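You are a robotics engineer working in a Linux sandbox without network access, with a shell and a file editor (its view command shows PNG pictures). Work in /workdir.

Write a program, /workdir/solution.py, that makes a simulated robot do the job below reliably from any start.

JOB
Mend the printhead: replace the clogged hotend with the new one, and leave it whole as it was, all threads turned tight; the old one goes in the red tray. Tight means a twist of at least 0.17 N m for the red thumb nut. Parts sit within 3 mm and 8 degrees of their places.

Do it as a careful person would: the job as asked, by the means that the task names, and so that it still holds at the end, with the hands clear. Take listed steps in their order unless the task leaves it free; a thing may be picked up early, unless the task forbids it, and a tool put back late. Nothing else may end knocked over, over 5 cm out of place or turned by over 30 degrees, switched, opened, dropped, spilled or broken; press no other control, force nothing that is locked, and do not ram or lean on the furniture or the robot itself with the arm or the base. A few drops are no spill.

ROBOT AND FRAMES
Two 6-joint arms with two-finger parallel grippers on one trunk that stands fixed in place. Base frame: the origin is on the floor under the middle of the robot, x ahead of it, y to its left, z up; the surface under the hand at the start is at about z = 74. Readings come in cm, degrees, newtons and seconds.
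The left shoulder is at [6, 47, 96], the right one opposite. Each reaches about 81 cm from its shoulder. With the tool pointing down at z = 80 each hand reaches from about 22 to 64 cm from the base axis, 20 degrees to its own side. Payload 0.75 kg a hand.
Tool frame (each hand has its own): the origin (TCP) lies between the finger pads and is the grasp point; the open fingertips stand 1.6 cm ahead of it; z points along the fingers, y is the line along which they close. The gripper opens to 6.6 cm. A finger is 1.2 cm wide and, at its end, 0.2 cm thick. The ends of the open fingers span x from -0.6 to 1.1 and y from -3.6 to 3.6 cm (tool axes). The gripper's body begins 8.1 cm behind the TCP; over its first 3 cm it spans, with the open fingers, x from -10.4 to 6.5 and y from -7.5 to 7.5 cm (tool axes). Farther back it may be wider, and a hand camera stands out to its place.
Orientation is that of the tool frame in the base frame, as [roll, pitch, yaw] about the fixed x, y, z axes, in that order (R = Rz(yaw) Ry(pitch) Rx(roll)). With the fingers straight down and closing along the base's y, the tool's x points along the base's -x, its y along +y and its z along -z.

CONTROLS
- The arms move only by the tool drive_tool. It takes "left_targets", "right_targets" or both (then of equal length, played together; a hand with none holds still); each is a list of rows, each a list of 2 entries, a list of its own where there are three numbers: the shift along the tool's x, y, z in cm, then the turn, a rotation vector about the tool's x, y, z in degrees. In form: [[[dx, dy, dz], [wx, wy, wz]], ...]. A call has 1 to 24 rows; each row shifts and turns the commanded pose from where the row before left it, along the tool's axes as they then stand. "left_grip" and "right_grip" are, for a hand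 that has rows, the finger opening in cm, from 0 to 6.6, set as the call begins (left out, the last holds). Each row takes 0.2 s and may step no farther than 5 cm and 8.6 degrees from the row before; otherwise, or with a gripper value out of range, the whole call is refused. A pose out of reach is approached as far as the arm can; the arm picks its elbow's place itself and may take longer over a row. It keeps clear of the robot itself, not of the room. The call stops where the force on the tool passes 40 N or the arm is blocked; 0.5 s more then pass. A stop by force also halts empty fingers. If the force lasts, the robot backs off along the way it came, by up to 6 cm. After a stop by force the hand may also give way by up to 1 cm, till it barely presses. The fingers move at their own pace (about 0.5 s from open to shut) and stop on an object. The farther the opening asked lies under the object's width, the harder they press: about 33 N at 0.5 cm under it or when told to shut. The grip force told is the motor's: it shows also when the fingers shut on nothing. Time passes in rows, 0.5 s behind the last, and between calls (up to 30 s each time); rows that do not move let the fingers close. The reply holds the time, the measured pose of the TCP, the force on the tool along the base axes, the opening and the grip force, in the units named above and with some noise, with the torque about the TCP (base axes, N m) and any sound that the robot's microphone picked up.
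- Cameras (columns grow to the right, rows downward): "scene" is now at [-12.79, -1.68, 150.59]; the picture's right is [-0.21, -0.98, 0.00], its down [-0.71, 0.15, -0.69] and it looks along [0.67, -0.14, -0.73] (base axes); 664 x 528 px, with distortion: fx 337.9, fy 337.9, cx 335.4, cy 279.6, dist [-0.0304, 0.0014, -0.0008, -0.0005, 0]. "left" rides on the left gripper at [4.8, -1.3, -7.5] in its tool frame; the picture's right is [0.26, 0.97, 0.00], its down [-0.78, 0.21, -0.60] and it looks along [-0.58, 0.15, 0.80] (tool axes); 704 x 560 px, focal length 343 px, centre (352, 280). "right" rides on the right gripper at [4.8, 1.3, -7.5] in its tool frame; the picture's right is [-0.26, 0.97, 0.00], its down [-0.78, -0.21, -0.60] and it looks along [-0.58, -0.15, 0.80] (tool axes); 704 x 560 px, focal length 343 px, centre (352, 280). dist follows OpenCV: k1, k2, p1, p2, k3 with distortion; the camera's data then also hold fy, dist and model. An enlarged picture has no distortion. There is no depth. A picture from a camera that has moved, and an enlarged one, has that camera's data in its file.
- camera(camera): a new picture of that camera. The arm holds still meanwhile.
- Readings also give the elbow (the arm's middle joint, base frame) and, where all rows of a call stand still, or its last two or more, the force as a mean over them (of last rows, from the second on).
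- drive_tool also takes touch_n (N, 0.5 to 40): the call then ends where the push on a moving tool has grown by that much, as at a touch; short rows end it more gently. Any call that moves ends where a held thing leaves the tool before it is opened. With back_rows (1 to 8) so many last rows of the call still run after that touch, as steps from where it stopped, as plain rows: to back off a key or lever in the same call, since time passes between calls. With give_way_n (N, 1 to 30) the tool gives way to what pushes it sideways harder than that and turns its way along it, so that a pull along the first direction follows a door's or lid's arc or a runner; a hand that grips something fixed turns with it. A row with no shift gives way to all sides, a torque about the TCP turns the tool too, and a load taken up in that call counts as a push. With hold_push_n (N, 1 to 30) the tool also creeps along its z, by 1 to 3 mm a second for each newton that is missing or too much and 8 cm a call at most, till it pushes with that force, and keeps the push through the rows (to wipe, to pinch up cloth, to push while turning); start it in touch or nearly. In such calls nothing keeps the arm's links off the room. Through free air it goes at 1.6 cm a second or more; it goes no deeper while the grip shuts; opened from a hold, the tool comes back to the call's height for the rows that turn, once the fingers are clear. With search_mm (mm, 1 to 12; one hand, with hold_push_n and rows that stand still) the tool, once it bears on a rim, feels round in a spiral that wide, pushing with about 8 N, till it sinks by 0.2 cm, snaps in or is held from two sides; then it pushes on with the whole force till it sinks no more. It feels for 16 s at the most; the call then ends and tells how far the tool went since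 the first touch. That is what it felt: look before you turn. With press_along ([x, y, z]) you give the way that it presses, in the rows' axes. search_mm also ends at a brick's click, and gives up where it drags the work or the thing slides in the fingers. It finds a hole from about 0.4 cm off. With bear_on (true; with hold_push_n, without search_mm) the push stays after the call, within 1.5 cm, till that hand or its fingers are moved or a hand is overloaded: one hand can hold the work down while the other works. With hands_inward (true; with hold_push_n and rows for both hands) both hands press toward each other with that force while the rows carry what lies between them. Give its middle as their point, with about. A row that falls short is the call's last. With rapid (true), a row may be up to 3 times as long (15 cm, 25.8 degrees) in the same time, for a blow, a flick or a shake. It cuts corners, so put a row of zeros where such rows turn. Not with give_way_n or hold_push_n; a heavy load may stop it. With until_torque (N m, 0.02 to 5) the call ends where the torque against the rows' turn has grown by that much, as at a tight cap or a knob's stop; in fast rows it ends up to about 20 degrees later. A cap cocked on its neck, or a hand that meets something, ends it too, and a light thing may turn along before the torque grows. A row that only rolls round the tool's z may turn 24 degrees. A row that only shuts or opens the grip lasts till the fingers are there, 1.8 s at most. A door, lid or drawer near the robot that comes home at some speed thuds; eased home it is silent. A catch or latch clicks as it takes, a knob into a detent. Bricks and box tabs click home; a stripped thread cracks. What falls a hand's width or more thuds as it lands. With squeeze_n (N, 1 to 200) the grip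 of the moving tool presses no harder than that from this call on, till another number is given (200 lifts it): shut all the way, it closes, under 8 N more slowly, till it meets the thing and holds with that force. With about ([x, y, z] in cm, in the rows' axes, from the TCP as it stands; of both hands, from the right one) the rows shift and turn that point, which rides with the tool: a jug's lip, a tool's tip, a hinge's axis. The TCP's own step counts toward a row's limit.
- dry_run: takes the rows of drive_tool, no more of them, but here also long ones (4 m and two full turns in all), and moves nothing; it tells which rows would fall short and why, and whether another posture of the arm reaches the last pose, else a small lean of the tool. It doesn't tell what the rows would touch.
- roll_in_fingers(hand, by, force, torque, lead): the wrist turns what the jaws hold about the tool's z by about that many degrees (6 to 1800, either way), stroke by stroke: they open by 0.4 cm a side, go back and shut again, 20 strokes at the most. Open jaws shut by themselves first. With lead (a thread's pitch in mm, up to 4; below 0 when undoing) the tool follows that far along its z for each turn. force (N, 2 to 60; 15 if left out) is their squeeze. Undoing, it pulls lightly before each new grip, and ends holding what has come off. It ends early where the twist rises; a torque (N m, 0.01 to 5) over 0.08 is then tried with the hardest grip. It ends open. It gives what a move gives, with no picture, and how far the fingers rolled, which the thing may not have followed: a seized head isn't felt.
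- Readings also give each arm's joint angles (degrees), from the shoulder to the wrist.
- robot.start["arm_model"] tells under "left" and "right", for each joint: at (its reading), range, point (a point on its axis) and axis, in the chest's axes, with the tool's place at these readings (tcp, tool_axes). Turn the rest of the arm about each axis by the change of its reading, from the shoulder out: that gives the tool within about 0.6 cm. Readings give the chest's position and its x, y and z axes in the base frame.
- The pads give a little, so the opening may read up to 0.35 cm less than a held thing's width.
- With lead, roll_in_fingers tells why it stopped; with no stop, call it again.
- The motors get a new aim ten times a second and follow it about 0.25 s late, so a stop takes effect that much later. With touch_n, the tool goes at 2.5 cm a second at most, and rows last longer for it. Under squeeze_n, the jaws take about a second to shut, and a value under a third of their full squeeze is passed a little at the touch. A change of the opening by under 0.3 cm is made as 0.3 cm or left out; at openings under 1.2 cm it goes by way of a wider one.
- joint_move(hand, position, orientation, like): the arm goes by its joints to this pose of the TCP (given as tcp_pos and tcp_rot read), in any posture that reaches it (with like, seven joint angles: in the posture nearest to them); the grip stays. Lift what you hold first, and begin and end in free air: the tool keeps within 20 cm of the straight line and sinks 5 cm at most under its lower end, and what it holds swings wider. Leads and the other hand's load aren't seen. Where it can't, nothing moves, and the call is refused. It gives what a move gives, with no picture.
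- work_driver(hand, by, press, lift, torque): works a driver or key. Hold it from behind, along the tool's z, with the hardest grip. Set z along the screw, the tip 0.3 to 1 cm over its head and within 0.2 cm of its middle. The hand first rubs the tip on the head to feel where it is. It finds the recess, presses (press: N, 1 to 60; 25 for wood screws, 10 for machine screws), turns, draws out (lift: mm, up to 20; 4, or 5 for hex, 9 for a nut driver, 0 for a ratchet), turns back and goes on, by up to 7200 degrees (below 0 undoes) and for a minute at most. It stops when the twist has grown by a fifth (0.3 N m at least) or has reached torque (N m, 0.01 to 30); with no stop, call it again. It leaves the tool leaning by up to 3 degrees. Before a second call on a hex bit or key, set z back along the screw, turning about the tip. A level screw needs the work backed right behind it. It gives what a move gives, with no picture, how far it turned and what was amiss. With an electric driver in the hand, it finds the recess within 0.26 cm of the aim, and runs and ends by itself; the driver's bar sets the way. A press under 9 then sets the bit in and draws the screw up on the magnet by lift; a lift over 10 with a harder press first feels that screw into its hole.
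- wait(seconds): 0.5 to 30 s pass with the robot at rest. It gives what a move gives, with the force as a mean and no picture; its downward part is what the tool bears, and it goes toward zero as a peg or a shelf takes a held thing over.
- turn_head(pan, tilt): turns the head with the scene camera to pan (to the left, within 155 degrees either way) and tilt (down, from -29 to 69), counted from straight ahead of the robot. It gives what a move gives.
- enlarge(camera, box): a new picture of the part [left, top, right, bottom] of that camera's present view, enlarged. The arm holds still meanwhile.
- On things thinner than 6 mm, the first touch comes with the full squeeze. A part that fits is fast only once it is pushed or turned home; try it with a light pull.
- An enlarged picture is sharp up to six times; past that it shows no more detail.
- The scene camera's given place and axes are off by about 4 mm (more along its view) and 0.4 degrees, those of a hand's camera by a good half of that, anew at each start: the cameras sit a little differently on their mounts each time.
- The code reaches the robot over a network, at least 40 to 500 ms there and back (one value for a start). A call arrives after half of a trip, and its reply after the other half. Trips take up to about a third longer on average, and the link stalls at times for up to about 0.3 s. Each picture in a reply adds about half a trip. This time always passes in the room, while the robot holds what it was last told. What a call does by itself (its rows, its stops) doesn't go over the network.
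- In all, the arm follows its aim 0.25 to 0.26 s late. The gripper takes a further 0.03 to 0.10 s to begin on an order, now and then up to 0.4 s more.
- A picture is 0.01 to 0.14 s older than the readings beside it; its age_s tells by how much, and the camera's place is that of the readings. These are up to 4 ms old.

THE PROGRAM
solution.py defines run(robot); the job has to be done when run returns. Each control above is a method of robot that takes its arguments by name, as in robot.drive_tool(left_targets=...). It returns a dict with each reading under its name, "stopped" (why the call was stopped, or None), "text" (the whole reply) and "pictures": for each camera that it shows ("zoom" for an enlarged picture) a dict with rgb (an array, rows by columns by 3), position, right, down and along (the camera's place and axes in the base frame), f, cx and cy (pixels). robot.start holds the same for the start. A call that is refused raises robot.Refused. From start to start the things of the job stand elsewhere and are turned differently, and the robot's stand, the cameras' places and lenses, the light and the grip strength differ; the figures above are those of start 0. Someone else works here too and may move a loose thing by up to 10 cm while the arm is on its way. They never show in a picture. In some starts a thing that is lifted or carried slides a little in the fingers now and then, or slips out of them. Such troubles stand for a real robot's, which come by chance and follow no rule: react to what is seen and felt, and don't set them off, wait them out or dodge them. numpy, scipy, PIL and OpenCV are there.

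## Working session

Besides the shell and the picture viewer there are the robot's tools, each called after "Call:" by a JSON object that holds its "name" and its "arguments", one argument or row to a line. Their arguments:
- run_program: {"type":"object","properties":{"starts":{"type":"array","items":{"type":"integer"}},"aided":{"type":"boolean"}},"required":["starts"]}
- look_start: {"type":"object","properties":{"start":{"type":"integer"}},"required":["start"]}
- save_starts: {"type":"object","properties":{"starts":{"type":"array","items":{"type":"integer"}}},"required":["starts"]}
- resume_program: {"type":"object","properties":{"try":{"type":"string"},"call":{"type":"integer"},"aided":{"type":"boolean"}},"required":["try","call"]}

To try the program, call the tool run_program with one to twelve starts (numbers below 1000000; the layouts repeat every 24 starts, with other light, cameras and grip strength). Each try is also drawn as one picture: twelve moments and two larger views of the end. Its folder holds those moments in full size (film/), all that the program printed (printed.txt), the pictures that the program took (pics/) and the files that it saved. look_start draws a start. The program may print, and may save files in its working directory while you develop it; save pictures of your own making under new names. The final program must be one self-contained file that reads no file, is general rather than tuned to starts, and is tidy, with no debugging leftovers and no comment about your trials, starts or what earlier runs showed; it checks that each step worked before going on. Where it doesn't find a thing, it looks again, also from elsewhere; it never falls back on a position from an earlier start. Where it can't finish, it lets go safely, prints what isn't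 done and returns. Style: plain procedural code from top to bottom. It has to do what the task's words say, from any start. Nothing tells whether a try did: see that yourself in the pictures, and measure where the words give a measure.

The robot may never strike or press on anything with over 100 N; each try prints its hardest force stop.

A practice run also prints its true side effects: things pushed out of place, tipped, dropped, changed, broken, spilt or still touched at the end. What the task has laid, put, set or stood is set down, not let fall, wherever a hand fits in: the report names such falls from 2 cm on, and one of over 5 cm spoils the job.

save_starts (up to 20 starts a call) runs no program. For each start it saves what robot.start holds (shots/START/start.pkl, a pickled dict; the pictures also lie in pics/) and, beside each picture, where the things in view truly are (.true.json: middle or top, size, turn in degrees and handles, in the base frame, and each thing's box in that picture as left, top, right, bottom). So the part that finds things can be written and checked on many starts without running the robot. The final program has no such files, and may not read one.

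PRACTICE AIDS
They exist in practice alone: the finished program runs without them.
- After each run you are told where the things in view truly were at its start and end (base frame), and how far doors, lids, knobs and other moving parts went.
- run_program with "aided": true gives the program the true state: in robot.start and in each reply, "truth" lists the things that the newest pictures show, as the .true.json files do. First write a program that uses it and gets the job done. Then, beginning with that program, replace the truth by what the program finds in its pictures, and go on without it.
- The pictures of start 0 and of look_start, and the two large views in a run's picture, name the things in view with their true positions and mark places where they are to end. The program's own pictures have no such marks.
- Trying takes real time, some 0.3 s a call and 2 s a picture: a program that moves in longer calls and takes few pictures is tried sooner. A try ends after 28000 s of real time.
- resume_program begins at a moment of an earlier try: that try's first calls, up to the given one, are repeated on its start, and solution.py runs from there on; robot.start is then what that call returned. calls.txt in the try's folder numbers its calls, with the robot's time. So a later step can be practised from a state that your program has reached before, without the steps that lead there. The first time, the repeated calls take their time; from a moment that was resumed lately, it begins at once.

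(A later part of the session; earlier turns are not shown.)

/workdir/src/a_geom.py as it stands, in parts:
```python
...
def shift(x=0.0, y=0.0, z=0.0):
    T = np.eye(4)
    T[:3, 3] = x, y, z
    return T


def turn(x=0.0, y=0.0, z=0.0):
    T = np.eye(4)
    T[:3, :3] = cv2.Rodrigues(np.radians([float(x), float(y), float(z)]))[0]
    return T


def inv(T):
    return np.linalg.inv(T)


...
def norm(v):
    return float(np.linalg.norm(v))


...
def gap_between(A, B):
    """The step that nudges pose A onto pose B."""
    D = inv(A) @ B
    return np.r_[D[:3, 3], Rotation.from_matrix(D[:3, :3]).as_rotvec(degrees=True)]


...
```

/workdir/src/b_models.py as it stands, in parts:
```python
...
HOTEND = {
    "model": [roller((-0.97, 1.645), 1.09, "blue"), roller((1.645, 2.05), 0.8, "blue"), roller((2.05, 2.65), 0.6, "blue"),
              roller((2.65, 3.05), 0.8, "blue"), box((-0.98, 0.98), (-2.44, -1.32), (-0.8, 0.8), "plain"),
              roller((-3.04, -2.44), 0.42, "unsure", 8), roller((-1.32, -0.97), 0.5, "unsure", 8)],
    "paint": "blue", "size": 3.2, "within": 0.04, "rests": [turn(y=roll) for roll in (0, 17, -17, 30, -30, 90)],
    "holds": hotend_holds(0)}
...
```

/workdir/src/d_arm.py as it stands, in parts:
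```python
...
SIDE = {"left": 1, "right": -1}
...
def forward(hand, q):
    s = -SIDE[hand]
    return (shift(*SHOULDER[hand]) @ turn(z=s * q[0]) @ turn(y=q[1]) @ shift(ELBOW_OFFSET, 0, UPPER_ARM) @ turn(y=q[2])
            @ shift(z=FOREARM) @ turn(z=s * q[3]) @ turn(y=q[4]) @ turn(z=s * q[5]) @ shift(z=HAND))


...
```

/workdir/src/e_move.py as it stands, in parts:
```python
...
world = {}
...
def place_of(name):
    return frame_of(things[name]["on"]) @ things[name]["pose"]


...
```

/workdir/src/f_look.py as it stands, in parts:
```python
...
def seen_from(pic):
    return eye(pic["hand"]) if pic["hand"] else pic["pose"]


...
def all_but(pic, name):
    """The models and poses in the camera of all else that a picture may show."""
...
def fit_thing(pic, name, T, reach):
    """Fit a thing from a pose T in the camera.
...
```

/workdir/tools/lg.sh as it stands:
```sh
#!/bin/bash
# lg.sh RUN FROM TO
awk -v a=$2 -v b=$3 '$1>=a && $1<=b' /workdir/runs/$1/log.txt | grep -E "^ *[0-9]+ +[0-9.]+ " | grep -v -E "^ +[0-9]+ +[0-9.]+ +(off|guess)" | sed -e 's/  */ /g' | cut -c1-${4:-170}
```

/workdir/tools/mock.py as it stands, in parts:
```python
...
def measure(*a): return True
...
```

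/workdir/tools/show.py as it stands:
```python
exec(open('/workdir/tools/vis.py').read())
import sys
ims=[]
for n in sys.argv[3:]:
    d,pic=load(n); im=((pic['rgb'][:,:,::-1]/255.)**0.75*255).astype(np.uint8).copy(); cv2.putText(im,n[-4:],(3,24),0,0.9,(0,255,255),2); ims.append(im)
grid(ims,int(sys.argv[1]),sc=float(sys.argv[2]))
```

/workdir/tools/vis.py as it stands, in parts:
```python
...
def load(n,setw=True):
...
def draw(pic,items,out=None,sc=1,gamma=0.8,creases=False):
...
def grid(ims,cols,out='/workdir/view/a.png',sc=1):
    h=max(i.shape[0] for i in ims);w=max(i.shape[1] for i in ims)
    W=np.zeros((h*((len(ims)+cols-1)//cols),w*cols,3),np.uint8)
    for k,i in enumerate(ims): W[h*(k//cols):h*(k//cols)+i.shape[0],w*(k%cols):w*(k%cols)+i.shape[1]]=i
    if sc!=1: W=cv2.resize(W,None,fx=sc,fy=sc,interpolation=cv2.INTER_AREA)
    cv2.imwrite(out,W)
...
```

```bash
cd /workdir && tools/lg.sh 021_start3 138 190 170; python3 - <<'EOF'
import pickle,glob
for run,nm in (('021_start3','fan cover'),):
    last=None
    for f in sorted(glob.glob('/workdir/runs/%s/p*.pkl'%run)):
        d=pickle.load(open(f,'rb'))
        t=[(t['centre'],t['yaw'],t.get('tilt')) for t in d['truth'] if t['name']==nm]
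        if t and t!=last: print(run,f[-8:-4],t); last=t
EOF
```

```text
 138 241.2 l 3 {'left_grip': 4.470000000000001} pos [35.71 7.03 82.44] spin 24 F [-0.1, -0.1, 2.1] Tz 0.05 gap 4.50 0N 
 139 241.2 [p033]
 139 241.2 measure printhead printhead 0.97 innov [ 0.05 -0.02 0.03 0.11 -0.1 -0.08] [37.42 5.88 74.03]
 139 241.2 measure cover printhead 0.83 innov [ 0.02 -0.01 0.01 -0.23 -0.38 -0.27] ('home', [0.01, -0.02, -0.01, 0.86, -0.3, -0.23])
 140 242.5 l 1 pos [35.86 6.79 81.71] spin 24 F [1.0, -1.7, 1.5] Tz 0.02 gap 4.50 0N 
 141 244.2 l 5 pos [36.19 6.71 79.39] spin 24 F [-4.7, 5.2, 1.3] Tz 0.07 gap 4.50 0N 
 142 245.0 l 1 pos [36.31 6.62 79.44] spin 23 F [-4.3, 7.2, 1.8] Tz 0.07 gap 4.50 0N 
 143 246.3 l 1 {'squeeze_n': 22, 'left_grip': 0.0} pos [36.41 6.61 79.49] spin 23 F [-4.8, 5.7, 1.4] Tz -0.01 gap 3.44 19N 
 144 247.6 l 3 pos [36.47 6.59 80.55] spin 23 F [0.1, -2.8, -6.5] Tz -0.05 gap 3.44 19N 
 145 249.2 l 5 pos [36.57 6.55 82.75] spin 23 F [0.4, -0.3, -5.5] Tz -0.03 gap 3.44 20N 
 146 249.2 [p034]
 146 249.2 measure cover left 0.94 innov [-0.02 -0.01 0.01 0.2 0.11 0.08] ('home', [-0.04, 0.16, 3.25, 1.43, -0.14, -0.04])
 147 250.8 l 3 pos [36.55 6.5 85.28] spin 22 F [0.5, 0.5, -4.5] Tz -0.06 gap 3.44 19N 
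 148 253.0 l 8 pos [53.91 13.19 84.94] spin 5 F [-10.7, 7.7, -0.7] Tz 0.01 gap 3.44 19N 
 149 254.3 l 3 pos [53.85 12.81 81.05] spin 5 F [1.5, 0.0, 2.9] Tz 0.01 gap 3.44 20N 
 150 254.3 [p035]
 150 254.3 measure cover left 0.87 innov [-0. 0.01 -0. 0.14 0.02 0.14] [53.92 12.73 79.95]
 151 256.1 l 4 pos [53.77 13.02 78.83] spin 6 F [-6.1, 4.2, 1.1] Tz -0.06 gap 3.44 19N 
 152 257.9 l 5 pos [54.18 12.98 77.58] spin 5 F [-8.7, 6.6, 3.3] Tz 0.03 gap 3.44 20N 
 152 257.9 set down at [ 0.25 -0.07 -0.06]
 153 258.8 l 1 pos [54.35 12.93 77.89] spin 5 F [-7.9, 5.9, -0.1] Tz 0.02 gap 3.44 20N 
 154 259.8 l 1 {'left_grip': 4.470000000000001} pos [54.38 12.96 77.92] spin 5 F [-1.1, 1.1, 0.2] Tz 0.03 gap 4.43 0N 
 155 261.4 l 5 pos [54.07 13.09 81.49] spin 5 F [12.1, -8.3, -3.5] Tz -0.04 gap 4.43 0N 
 156 261.4 [p036]
 156 261.4 measure cover table 0.13 innov [0.01 0.04 0.21 0.91 0.74 0.06] [54.29 12.9 76.69]
 157 261.4 [p037]
 157 261.4 MISHAP the cover is not where it was Traceback (most recent call last):
 158 268.1 l 1 pos [54.06 13.16 81.49] spin 5 F [-2.0, 2.4, -1.5] Tz 0.02 gap 4.43 0N 
 159 269.0 l 1 {'left_grip': 4.470000000000001} pos [54.06 13.16 81.49] spin 5 F [-2.9, 2.5, -0.8] Tz -0.04 gap 4.43 0N 
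 160 270.6 l 5 pos [53.65 13.33 85.07] spin 5 F [11.7, -8.6, -2.0] Tz -0.04 gap 4.43 0N 
 161 271.9 l 3 pos [53.61 13.35 88.89] spin 5 F [0.1, -0.5, -4.2] Tz -0.03 gap 4.43 0N 
 162 275.1 l 12 pos [ 27.71 42.11 102.21] spin 13 F [3.4, -1.4, 0.3] Tz 0.03 gap 4.43 0N 
 165 276.2 [p038]
 166 281.5 l 15 {'left_grip': 6.6} pos [51.26 14.31 84.01] spin 2 F [-13.4, 10.3, 0.3] Tz 0.01 gap 6.60 0N 
 167 281.5 [p039]
 168 281.5 [p040]
 168 281.5 MISHAP the cover is not where it was Traceback (most recent call last):
 169 287.1 l 1 pos [51.39 14.22 84.65] spin 2 F [-8.3, 7.1, 0.2] Tz -0.01 gap 6.60 0N 
 170 288.0 l 1 {'left_grip': 6.6} pos [51.39 14.22 84.65] spin 2 F [-4.8, 4.0, 1.1] Tz -0.03 gap 6.60 0N 
 171 289.6 l 5 pos [51.85 13.84 88.12] spin 2 F [15.2, -11.4, -0.6] Tz 0.01 gap 6.60 0N 
 172 293.1 l 14 pos [ 27.4 42.01 101.65] spin 13 F [3.9, -2.0, 0.9] Tz -0.02 gap 6.60 0N 
 175 294.2 [p041]
 176 299.4 l 15 {'left_grip': 6.6} pos [51.24 14.18 84.12] spin 3 F [-11.0, 9.2, 0.4] Tz 0.01 gap 6.60 0N 
 177 299.4 [p042]
 178 299.4 [p043]
 178 299.4 MISHAP the cover is not where it was Traceback (most recent call last):
 179 305.0 l 1 pos [51.47 14.18 84.29] spin 2 F [-7.4, 6.0, -0.9] Tz -0.05 gap 6.60 0N 
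 180 305.9 l 1 {'left_grip': 6.6} pos [51.46 14.18 84.29] spin 2 F [-6.3, 5.4, -1.9] Tz -0.07 gap 6.60 0N 
 181 307.5 l 5 pos [51.77 13.91 87.84] spin 2 F [15.4, -10.7, 0.3] Tz 0.03 gap 6.60 0N 
 182 308.4 l 1 pos [51.74 13.96 88.99] spin 2 F [3.7, -1.3, -4.1] Tz 0.00 gap 6.60 0N 
 183 311.9 l 14 pos [ 27.65 42.03 101.97] spin 12 F [4.4, -1.3, 0.5] Tz 0.03 gap 6.60 0N 
 186 313.0 [p044]
 187 318.2 l 15 {'left_grip': 6.6} pos [51.23 14.42 84.72] spin 2 F [-12.0, 8.8, -0.8] Tz 0.01 gap 6.60 0N 
 188 318.2 [p045]
 189 318.2 [p046]
 189 318.2 MISHAP the cover is not where it was Traceback (most recent call last):
 190 323.8 l 1 pos [51.52 14.25 84.98] spin 2 F [-1.4, 0.4, 0.8] Tz 0.01 gap 6.60 0N 
021_start3 p001 [([37.5, 6.4, 78.1], -123.0, 0)]
021_start3 p023 [([37.5, 6.4, 78.1], -123.0, 1)]
021_start3 p034 [([37.7, 6.4, 81.4], -123.0, 1)]
021_start3 p035 [([55.0, 12.6, 79.8], -120.0, 0)]
021_start3 p036 [([57.1, 12.0, 75.8], -120.0, 56)]
```

```bash
cd /workdir && grep -E "checkpoint step|MISHAP|GIVEUP| hold | drag |pull|twists|bears|set down|clear of" runs/021_start21/log.txt | cut -c1-150 | head -30;  tools/lg.sh 021_start21 228 258 170
```

```text
   5    5.6 == checkpoint step1 cpu 2 find the things
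  14   20.2 == checkpoint step2 cpu 2 get the right hand ready
  24   37.2 == checkpoint step3 cpu 3 get the left hand ready
  24   37.2 drag left 3.47 lean 8.00 by [-6.  3.  0.] clear 4.55 1.75 3.57
  89  146.9 pull 0.89
  90  146.9 clear of stud 1.40 0.94
  97  157.9 set down at [ 0.16 -0.19 -0.19]
 101  161.4 == checkpoint step4 cpu 6 take off the first nut
 148  247.1 pull 0.85
 149  247.1 clear of stud 1.44 0.98
 155  257.0 set down at [ 0.09  0.08 -0.24]
 159  260.5 == checkpoint step5 cpu 9 take off the second nut
 159  260.5 hold cover left 3.47 2.33 lean 0.00 0.00 [31.5  10.5  76.55] tilt 0.00 0.00
 176  280.4 set down at [ 0.09  0.   -0.06]
 180  283.6 == checkpoint step6 cpu 10 take off the cover
 184  290.8 hold old hotend left 2.10 3.53 lean 0.00 0.00 [31.5  -4.5  75.09] tilt 0.00 0.00
 204  318.3 set down at [ 0.22 -0.17 -0.03]
 208  321.8 hold old hotend right 2.10 1.13 lean 7.51 9.00 [ 43.18 -15.45  75.49] tilt 16.51 0.00
 229  348.7 set down at [ 0.02  0.14 -0.06]
 233  352.2 == checkpoint step7 cpu 14 put the old hotend in the tray
 237  359.5 hold new hotend left 2.10 0.89 lean 0.40 0.39 [44.45 11.27 77.4 ] tilt 0.56 0.00
 258  394.1 MISHAP the new hotend cannot be put in place as it is held Traceback (most recent call last):
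 259  395.5 MISHAP the new hotend cannot be put in place as it is held Traceback (most recent call last):
 260  397.0 MISHAP the new hotend cannot be put in place as it is held Traceback (most recent call last):
 261  398.4 MISHAP the new hotend cannot be put in place as it is held Traceback (most recent call last):
 262  399.9 MISHAP the new hotend cannot be put in place as it is held Traceback (most recent call last):
 263  401.3 MISHAP the new hotend cannot be put in place as it is held Traceback (most recent call last):
 263  401.3 GIVEUP Traceback (most recent call last):
 264  402.8 MISHAP the new hotend cannot be put in place as it is held Traceback (most recent call last):
 265  404.3 MISHAP the new hotend cannot be put in place as it is held Traceback (most recent call last):
 228 347.1 r 3 pos [ 42.86 -15.46 77.82] spin 58 F [-2.7, -1.8, 2.6] Tz 0.07 gap 2.04 19N 
 229 348.7 r 5 pos [ 42.98 -15.3 76.46] spin 58 F [-6.3, -5.2, 8.9] Tz 0.07 gap 2.04 20N 
 229 348.7 set down at [ 0.02 0.14 -0.06]
 230 349.5 r 1 pos [ 43.02 -15.24 76.49] spin 58 F [-3.7, -3.0, -2.2] Tz -0.11 gap 2.04 19N 
 231 350.6 r 1 {'right_grip': 3.1} pos [ 43.08 -15.22 76.55] spin 58 F [-2.3, -2.0, -1.1] Tz 0.03 gap 3.15 0N 
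 232 352.2 r 5 pos [ 43.07 -15.4 80.06] spin 58 F [5.9, 5.1, -5.1] Tz -0.04 gap 3.15 0N 
 233 352.2 [p051]
 233 352.2 measure old hotend table 0.53 innov [ -0.41 -0.19 -0.07 -3.14 -13.99 0.49] [ 42.96 -14.66 75.36]
 233 352.2 == checkpoint step7 cpu 14 put the old hotend in the tray
 234 354.6 r 6 pos [ 43.1 -15.56 89.06] spin 59 F [-0.1, 0.2, -5.2] Tz -0.04 gap 3.15 0N 
 235 357.0 r 9 pos [ 28.12 -42.25 102.27] spin 11 F [4.7, 0.7, 1.2] Tz -0.04 gap 3.15 0N 
 236 359.5 l 9 {'left_grip': 6.6} pos [40.83 38.38 83.01] spin 2 F [-5.8, 1.3, 1.6] Tz 0.03 gap 6.59 0N 
 237 359.5 [p052]
 237 359.5 measure new hotend table 0.85 innov [-0. -0. -0. -0.04 0.03 0.02] [45.59 37.88 75.6 ]
 237 359.5 hold new hotend left 2.10 0.89 lean 0.40 0.39 [44.45 11.27 77.4 ] tilt 0.56 0.00
 238 365.6 l 21 {'left_grip': 6.6} pos [45.49 38. 82.64] spin -136 F [-5.3, 1.0, 1.6] Tz -0.02 gap 6.59 0N 
 239 365.6 [p053]
 239 365.6 measure new hotend table 0.91 innov [ 0. -0.01 0.06 0.72 -1.1 0.26] [45.6 37.89 75.66]
 240 367.2 l 1 {'left_grip': 3.1} pos [45.67 37.71 79.7 ] spin -135 F [-4.9, 0.8, 2.5] Tz -0.04 gap 3.07 0N 
 241 367.2 [p054]
 241 367.2 measure new hotend table 0.93 innov [-0.04 0.02 0.02 -0.83 3.84 -0.36] [45.6 37.84 75.68]
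 242 368.7 l 1 pos [45.46 38.01 79.18] spin -138 F [6.7, -1.0, -3.2] Tz -0.06 gap 3.07 0N 
 243 370.3 l 5 pos [45.56 37.81 76.82] spin -140 F [-4.1, 1.1, 2.1] Tz -0.03 gap 3.07 0N 
 244 371.5 l 1 {'squeeze_n': 22, 'left_grip': 0.0} pos [45.55 37.71 76.81] spin -140 F [-3.6, 0.8, 2.3] Tz -0.04 gap 2.07 19N 
 245 372.7 l 3 pos [45.77 37.74 77.89] spin -139 F [2.9, 0.7, -5.7] Tz 0.09 gap 2.07 19N 
 246 374.3 l 5 pos [45.42 37.72 80.05] spin -139 F [2.0, 0.0, -5.4] Tz 0.01 gap 2.07 20N 
 247 374.3 [p055]
 247 374.3 measure new hotend left 0.92 innov [-0.14 0.07 -0.04 0.26 -4.86 -0.72] [45.46 37.69 78.87]
 248 375.8 l 3 pos [45.35 37.75 83.89] spin -138 F [1.0, -0.6, -4.9] Tz 0.05 gap 2.07 20N 
 249 381.2 l 27 pos [44.82 14.43 84.05] spin 24 F [-6.0, 5.5, -1.7] Tz -0.02 gap 2.07 20N 
 250 382.4 l 27 pos [44.73 11.36 83.92] spin 44 F [-7.3, 8.2, 0.4] Tz 0.01 gap 2.07 19N 
 251 382.4 [p056]
 251 382.4 measure printhead printhead 0.97 innov [-0.01 0. 0.01 -0.21 -0.43 -0.07] [45.45 11.24 74.01]
 251 382.4 measure new hotend left 0.80 innov [-0. -0.01 -0. -0.04 0.19 -0.01] ('home', [-0.19, 0.28, 5.34, 0.12, 0.73, 0.01])
 251 382.4 == checkpoint over new hotend cpu 17 
 252 385.1 l 5 pos [44.48 11. 80.66] spin 44 F [0.3, -0.5, 2.4] Tz -0.03 gap 2.07 20N 
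 253 385.9 l 1 pos [44.45 11.26 80.38] spin 44 F [5.3, -5.1, -3.3] Tz 0.04 gap 2.07 20N 
 254 385.9 [p057]
 254 385.9 measure printhead printhead 0.96 innov [ 0.02 -0.03 -0.01 0.12 -0.02 0.04] [45.42 11.24 73.99]
 254 385.9 measure new hotend left 0.78 innov [ 0.01 -0. -0. -0.01 -0.63 0.03] ('home', [-0.07, 0.0, 1.83, -0.0, -0.43, 0.21])
 255 388.4 l 5 pos [44.64 11.2 79.47] spin 44 F [-4.5, 4.9, 0.4] Tz 0.04 gap 2.07 19N 
 256 390.2 l 6 pos [44.78 11.14 78.95] spin 45 F [-9.1, 9.7, 9.6] Tz 0.05 gap 2.07 19N 
 257 390.2 [p058]
 257 390.2 measure printhead printhead 0.89 innov [ 0.01 0.02 0. 0.17 -0.07 0.03] [45.44 11.24 74. ]
 257 390.2 measure new hotend left 0.68 innov [ -0.01 -0.05 0.18 6.31 -82.24 -3.87] ('home', [0.05, 0.26, 0.56, 7.24, -82.46, -3.8])
 258 394.1 l 5 pos [44.61 11.15 80.79] spin 45 F [0.5, -0.1, -4.9] Tz 0.03 gap 2.07 19N 
 258 394.1 MISHAP the new hotend cannot be put in place as it is held Traceback (most recent call last):
```

```bash
cd /workdir && python3 tools/show.py 3 0.6 021_start3/p036 021_start3/p037 021_start3/p039 021_start21/p056 021_start21/p057 021_start21/p058; grep -E "^ +(157|167|168) .*guess" runs/021_start3/log.txt | sort -k11 -n | sed -e 's/  */ /g' | awk '{print}' | tail -42; python3 - <<'EOF'
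import pickle
for n in (56,57,58):
    d=pickle.load(open('/workdir/runs/021_start21/p%03d.pkl'%n,'rb'))
    print(n,[{k:v for k,v in t.items() if k in('name','centre','yaw','tilt')} for t in d['truth'] if 'new' in t['name'] or t['name']=='printhead'])
EOF
```

```text
 167 281.5 guess cover [56.42 12.1 77.44] -179.83 90.76 0.32 0.17
 167 281.5 guess cover [56.9 11.19 76.97] -1.85 48.91 0.36 0.17
 157 261.4 guess cover [56.15 11.26 76.77] 116.82 150.36 0.37 0.18
 168 281.5 guess cover [55.81 12.53 76.11] 76.35 178.69 0.48 0.18
 168 281.5 guess cover [56.95 12.3 75.33] 140.36 74.96 0.40 0.18
 157 261.4 guess cover [58.33 10.79 76.84] 58.86 0.97 0.28 0.20
 167 281.5 guess cover [55.56 10.6 77.14] -35.73 50.75 0.43 0.21
 167 281.5 guess cover [55.67 12.44 75.51] 57.90 88.94 0.49 0.22
 168 281.5 guess cover [56.03 11.58 75.11] -27.96 90.56 0.38 0.22
 157 261.4 guess cover [55.87 12.51 75.36] 44.04 88.53 0.43 0.23
 167 281.5 guess cover [56.63 12.21 77.12] 136.12 52.10 0.46 0.23
 167 281.5 guess cover [56.46 11.96 76.54] 59.72 152.32 0.44 0.25
 157 261.4 guess cover [56.5 11.87 76.53] 58.61 151.16 0.38 0.27
 157 261.4 guess cover [56.38 11.29 76.91] -22.62 50.60 0.33 0.28
 168 281.5 guess cover [55.9 10.79 76.82] -42.14 52.17 0.38 0.29
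 168 281.5 guess cover [56.85 12.11 76.84] 138.40 51.79 0.41 0.30
 157 261.4 guess cover [55.8 12.28 75.34] 58.13 87.82 0.43 0.31
 167 281.5 guess cover [56.12 12.16 75.24] 59.12 80.30 0.43 0.32
 167 281.5 guess cover [56.89 12.57 77.05] 154.95 49.87 0.45 0.32
 167 281.5 guess cover [57.12 10.1 77. ] 25.02 0.89 0.33 0.11
 157 261.4 guess cover [55.75 11.13 77.23] -37.05 47.74 0.31 0.34
 168 281.5 guess cover [55.7 12.39 75.51] 57.38 88.07 0.54 0.35
 168 281.5 guess cover [56.83 11.08 77. ] 0.99 48.66 0.35 0.23
 157 261.4 guess cover [56.48 11.9 75.48] 59.51 177.88 0.53 0.36
 168 281.5 guess cover [55.77 12.35 75.47] 57.74 178.86 0.63 0.36
 167 281.5 guess cover [55.8 12.36 75.25] 58.80 177.35 0.61 0.37
 167 281.5 guess cover [56.95 12.43 75.1 ] 146.48 75.68 0.37 0.15
 168 281.5 guess cover [56.09 12.17 75.31] 59.08 79.44 0.49 0.38
 167 281.5 guess cover [57.02 10.84 76.7 ] -156.95 152.47 0.39 0.06
 168 281.5 guess cover [56.22 12.03 76.63] 57.27 154.29 0.47 0.39
 157 261.4 guess cover [56.2 12.03 75.5 ] 57.38 75.43 0.41 0.38
 157 261.4 guess cover [56.21 12.05 75.5 ] 58.37 75.80 0.41 0.45
 167 281.5 guess cover [56.43 11.74 77.1 ] -60.67 90.14 0.41 0.15
 168 281.5 guess cover [57.01 12.54 76.86] 154.03 50.06 0.41 0.44
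 157 261.4 guess cover [55.98 12.44 77.75] 138.31 50.64 0.25 0.45
 157 261.4 guess cover [56.34 12.63 77.51] 153.39 50.94 0.26 0.45
 168 281.5 guess cover [56.47 11.01 76.42] -26.56 54.83 0.42 0.46
 167 281.5 guess cover [56.61 11.87 76.71] -120.63 56.27 0.30 0.56
 167 281.5 guess cover [56.58 11.89 76.68] -120.56 55.07 0.29 0.71
 157 261.4 guess cover [56.55 11.86 76.67] -121.51 55.96 0.38 0.75
 157 261.4 guess cover [56.55 11.86 76.67] -121.54 55.94 0.38 0.79
 168 281.5 guess cover [56.58 11.88 76.65] -120.80 55.75 0.32 0.81
56 [{'name': 'printhead', 'centre': [45.7, 11.5, 77.1], 'yaw': -92.0, 'tilt': 0}, {'name': 'new hotend', 'centre': [45.1, 11.7, 82.8], 'yaw': -92.0, 'tilt': 0}]
57 [{'name': 'printhead', 'centre': [45.7, 11.5, 77.1], 'yaw': -92.0, 'tilt': 0}, {'name': 'new hotend', 'centre': [44.8, 11.6, 79.3], 'yaw': -92.0, 'tilt': 0}]
58 [{'name': 'printhead', 'centre': [45.7, 11.5, 77.1], 'yaw': -92.0, 'tilt': 0}, {'name': 'new hotend', 'centre': [45.0, 11.5, 77.9], 'yaw': -92.0, 'tilt': 11}]
```

View /workdir/view/a.png

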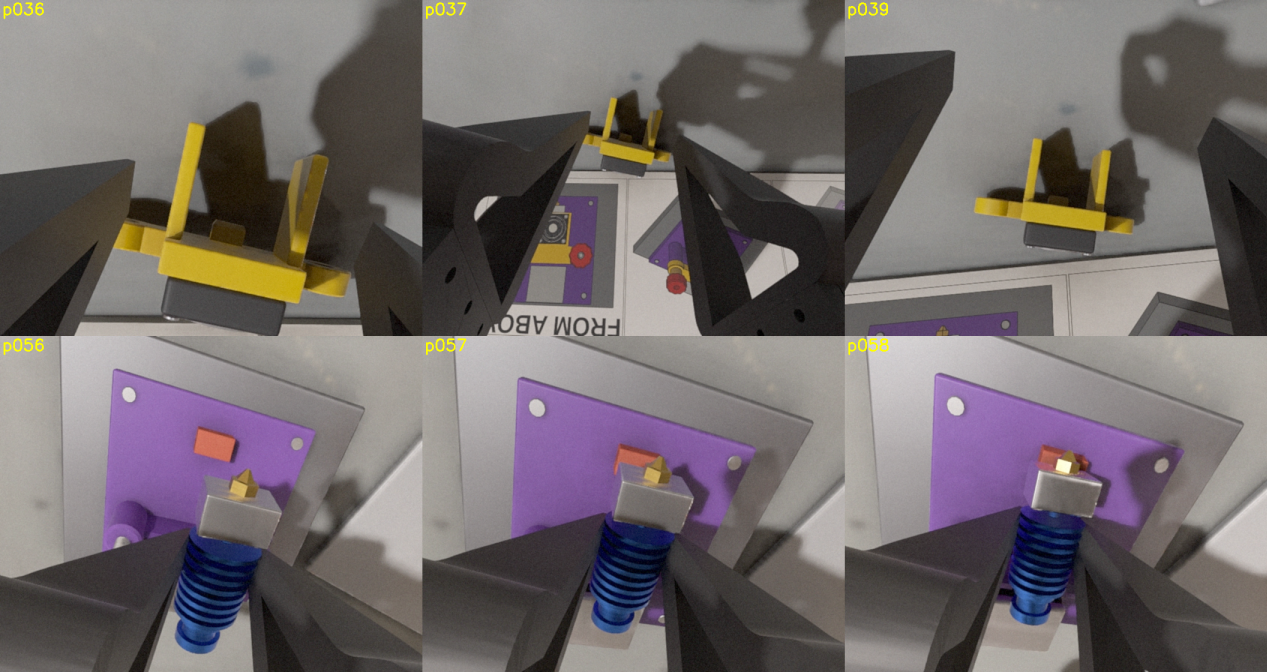

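```bash
cd /workdir && cat > tools/mv.py <<'EOF'
exec(open('/workdir/tools/vis.py').read())
def moves(run):
    f=open('/workdir/runs/%s/moves.pkl'%run,'rb'); out=[]
    while True:
        try: out.append(pickle.load(f))
        except EOFError: return out
for run in sys.argv[1:]:
    M=moves(run)
    for h in SIDE:
        m=[x for x in M if x[0]==h]
        if len(m)<25: continue
        lastway=np.zeros(6); rows=[]
        for _,way,miss,dist,free,play,sag,read in m:
            if free and dist<2.6:
                E=forward(h,read)[:3,3]-forward(h,read-miss)[:3,3]
                rows.append((way.copy(),lastway.copy(),miss,dist,E))
            lastway=np.where(way!=0,way,lastway)
        W,LW,MI,D,E=(np.array([r[k] for r in rows]) for k in range(5))
        def rms(mask): return np.array([np.sqrt((MI[mask[:,j],j]**2).mean()) if mask[:,j].any() else np.nan for j in range(6)])
        print(run,h,len(rows),'play',m[-1][5],'sag',m[-1][6],'lat p50/p90 %.2f %.2f z %.2f'%(*np.percentile(np.linalg.norm(E[:,:2],axis=1),[50,90]),E[:,2].std()))
        print('     same',rms((W!=0)&(W==LW)),'rev',rms((W!=0)&(W!=LW)),'still',rms(W==0))
EOF
python3 tools/mv.py 020_start0 020_start8 021_start3 021_start21 021_start22 021_start10; grep -E "^ 25[2-6] .*off" runs/021_start21/log.txt | cut -c1-200; for r in 020_start0 020_start8 021_start21 021_start22 021_start10; do grep -A40 "checkpoint over \(new\|cover\)" runs/$r/log.txt | grep pressing | head -4 | cut -c1-75; echo; done
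```

```text
020_start0 left 104 play [0.15 0.99 0.25 0.15 0.14 0.13] sag [-0.46  0.82 -0.79  0.61  0.56 -0.9 ] lat p50/p90 0.11 0.22 z 0.17
     same [0.08 0.22 0.36 0.18 0.29 0.28] rev [0.16 0.19 0.36 0.13 0.25 0.25] still [0.05 0.17 0.15 0.11 0.32 0.18]
020_start0 right 10 play [0.09 0.82 0.35 0.14 0.26 0.14] sag [ 0.01  0.33 -0.09  0.57  0.31 -0.22] lat p50/p90 0.12 0.23 z 0.13
     same [0.11 0.12 0.2  0.23 0.16 0.32] rev [0.19 0.25 0.27 0.24 0.14 0.39] still [0.06 0.17  nan 0.    nan 0.28]
020_start8 left 57 play [0.08 0.98 0.44 0.14 0.24 0.23] sag [-0.19  0.57 -0.43  0.19  0.24 -0.08] lat p50/p90 0.08 0.20 z 0.13
     same [0.09 0.2  0.32 0.25 0.29 0.18] rev [0.14 0.2  0.22 0.25 0.19 0.33] still [0.05 0.17 0.17 0.09 0.08 0.24]
020_start8 right 35 play [0.12 0.93 0.53 0.18 0.24 0.18] sag [-0.15  0.69 -0.83  0.    0.19 -3.07] lat p50/p90 0.12 0.21 z 0.12
     same [0.07 0.19 0.29 0.19 0.25 0.22] rev [0.12 0.2  0.42 0.16 0.25 0.21] still [0.02 0.13 0.14 0.12 0.17 0.14]
021_start3 left 52 play [0.13 1.02 0.66 0.18 0.35 0.21] sag [ 0.2   1.91 -2.27 -0.06  1.15 -0.33] lat p50/p90 0.10 0.21 z 0.10
     same [0.06 0.18 0.22 0.17 0.24 0.17] rev [0.11 0.21 0.42 0.17 0.33 0.19] still [0.08 0.08 0.38 0.19 0.29 0.37]
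021_start21 left 73 play [0.13 0.76 0.47 0.17 0.25 0.19] sag [ 0.14  0.54  0.05 -0.   -0.07  0.28] lat p50/p90 0.10 0.19 z 0.14
     same [0.09 0.19 0.3  0.24 0.3  0.29] rev [0.13 0.21 0.38 0.15 0.35 0.3 ] still [0.05 0.1  0.07 0.09 0.14 0.35]
021_start21 right 11 play [0.11 0.77 0.38 0.16 0.15 0.01] sag [ 0.08  0.1   0.3   0.26 -0.07 -0.32] lat p50/p90 0.13 0.19 z 0.23
     same [0.09 0.21 0.29 0.01 0.44 0.15] rev [0.12 0.21 0.82 0.15 0.43 0.19] still [0.05  nan  nan 0.11  nan 0.31]
021_start22 right 110 play [0.11 0.93 0.4  0.12 0.14 0.2 ] sag [-0.13  0.16  0.87 -0.12 -0.38  0.12] lat p50/p90 0.08 0.18 z 0.11
     same [0.08 0.2  0.29 0.22 0.24 0.27] rev [0.14 0.2  0.35 0.17 0.32 0.22] still [0.04 0.11 0.15 0.08 0.08 0.26]
021_start10 left 107 play [0.1  1.   0.42 0.13 0.23 0.15] sag [-0.06  0.88 -0.76 -0.37  0.49  0.54] lat p50/p90 0.08 0.14 z 0.08
     same [0.06 0.19 0.27 0.24 0.25 0.25] rev [0.12 0.16 0.32 0.17 0.26 0.26] still [0.05 0.22 0.12 0.11 0.21 0.33]
021_start10 right 9 play [0.08 1.02 0.62 0.22 0.4  0.1 ] sag [ 0.1   0.34  0.33  0.4  -0.12 -0.08] lat p50/p90 0.19 0.33 z 0.31
     same [0.06 0.42 0.38 0.2  0.4  0.25] rev [0.23 0.34 0.81 0.13 0.75 0.17] still [0.02  nan 0.26 0.12  nan 0.26]
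 252  385.1      off [ 0.01 -0.2  -0.11  0.14  0.04  0.04]  play [0.13 0.72 0.42 0.19 0.22 0.19] sag [ 0.03  0.34  0.37 -0.01 -0.25  0.27]
 253  385.9      off [ 0.04  0.03  0.2  -0.27  0.04 -0.19]  play [0.13 0.72 0.47 0.18 0.25 0.19] sag [ 0.11  0.45  0.04  0.09 -0.07  0.28]
 255  388.4      off [-0.17  0.02 -0.09  0.42 -0.35 -0.05] pressing play [0.13 0.76 0.47 0.17 0.25 0.19] sag [ 0.14  0.54  0.05 -0.   -0.07  0.28]
 256  390.2      off [-0.31  0.02 -0.78  0.23 -0.52 -0.59] pressing play [0.13 0.76 0.47 0.17 0.25 0.19] sag [ 0.14  0.54  0.05 -0.   -0.07  0.28]
 266  527.4      off [-0.04  0.14  0.26 -0.13 -0.15 -0.15] pressing play [0
 267  529.3      off [ 0.05 -0.   -0.31  0.03 -0.07 -0.17] pressing play [0
 298  577.2      off [-0.02 -0.01 -0.2  -0.07  0.03 -0.08] pressing play [0
 299  579.3      off [ 0.03 -0.08 -0.37  0.07 -0.07 -0.32] pressing play [0

 183  295.3      off [-0.01 -0.04  0.37  0.45 -0.13  0.03] pressing play [0
 188  304.4      off [-0.42 -0.31 -0.82  0.36 -1.25  0.29] pressing play [0
 235  361.4      off [ 0.02  0.   -0.02 -0.03 -0.04  0.25] pressing play [0
 236  363.1      off [ 0.06  0.08 -0.29 -0.28 -0.01 -0.13] pressing play [0

 255  388.4      off [-0.17  0.02 -0.09  0.42 -0.35 -0.05] pressing play [0
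 256  390.2      off [-0.31  0.02 -0.78  0.23 -0.52 -0.59] pressing play [0
 258  394.1      off [ 0.16 -0.01  0.16 -0.18  0.05  0.11] pressing play [0
 259  395.5      off [ 0.07  0.06  0.14 -0.03 -0.02 -0.12] pressing play [0

 215  370.2      off [ 0.04  0.17  0.07 -0.43  0.21  0.1 ] pressing play [0
 216  371.9      off [ 0.02 -0.15 -0.31  0.02  0.05 -0.14] pressing play [0
 241  406.0      off [ 0.02  0.03 -0.03  0.15  0.16  0.1 ] pressing play [0
 242  407.9      off [-0.04  0.06 -0.37 -0.   -0.03  0.1 ] pressing play [0

 232  363.3      off [0.07 0.03 0.02 0.19 0.06 0.29] pressing play [0.12 0.
 233  364.9      off [ 0.07  0.13 -0.46  0.02  0.14  0.12] pressing play [0
 247  382.1      off [ 0.17 -0.01  0.42  0.05  0.3   0.01] pressing play [0
 257  394.5      off [ 0.16  0.03 -0.07 -0.17 -0.07  0.04] pressing play [0
```

```bash
cd /workdir && cat > /tmp/t5.py <<'EOF'
exec(open('/workdir/tools/vis.py').read())
name='new hotend'
ims=[]
d,pic=load('021_start21/p058')
measure(pic,'printhead')
E=inv(seen_from(pic))@place_of(name)
ims.append(draw(pic,[(HOTEND['model'],E,all_but(pic,name))],gamma=0.7))
pinch = inv(world[pic["hand"]]["mount"]) @ shift(z=1.15)
best=None
for sw in (0,8,-8,15,-15):
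  for r in (0.15,0.5):
    T,s,_=fit_thing(pic,name,pinch@turn(y=sw)@inv(pinch)@E,r); print(sw,r,round(s,2),gap_between(E,T))
    if best is None or s>best[1]: best=T,s
ims.append(draw(pic,[(HOTEND['model'],best[0],all_but(pic,name))],gamma=0.7))
grid(ims,2,sc=0.9)
EOF
python3 /tmp/t5.py
```

```text
   measure printhead printhead 0.87 innov [ 0.01  0.02  0.    0.16 -0.09  0.02] [45.44 11.24 74.  ]
0 0.15 0.6 [-0.02 -0.05  0.2   5.89 -2.42  0.73]
0 0.5 0.55 [-0.13 -0.02  0.12  7.49  7.45 -1.06]
8 0.15 0.39 [-0.09  0.04  0.26 -4.35  8.73 -0.59]
8 0.5 0.37 [-0.09  0.04  0.25 -4.38  8.54 -0.52]
-8 0.15 0.61 [-0.01 -0.06  0.15  7.97 -4.04  0.69]
-8 0.5 0.61 [-0.17  0.14 -0.13 11.19  7.7  -1.11]
15 0.15 0.29 [ -0.11  -0.08   0.24 -11.83   4.21  -0.66]
15 0.5 0.43 [ -0.06   0.13   0.42 -14.86   8.01   0.31]
-15 0.15 0.6 [-0.01 -0.05  0.14  8.15 -3.71  0.62]
-15 0.5 0.5 [-0.17  0.1  -0.15 13.49  7.32 -1.71]
```

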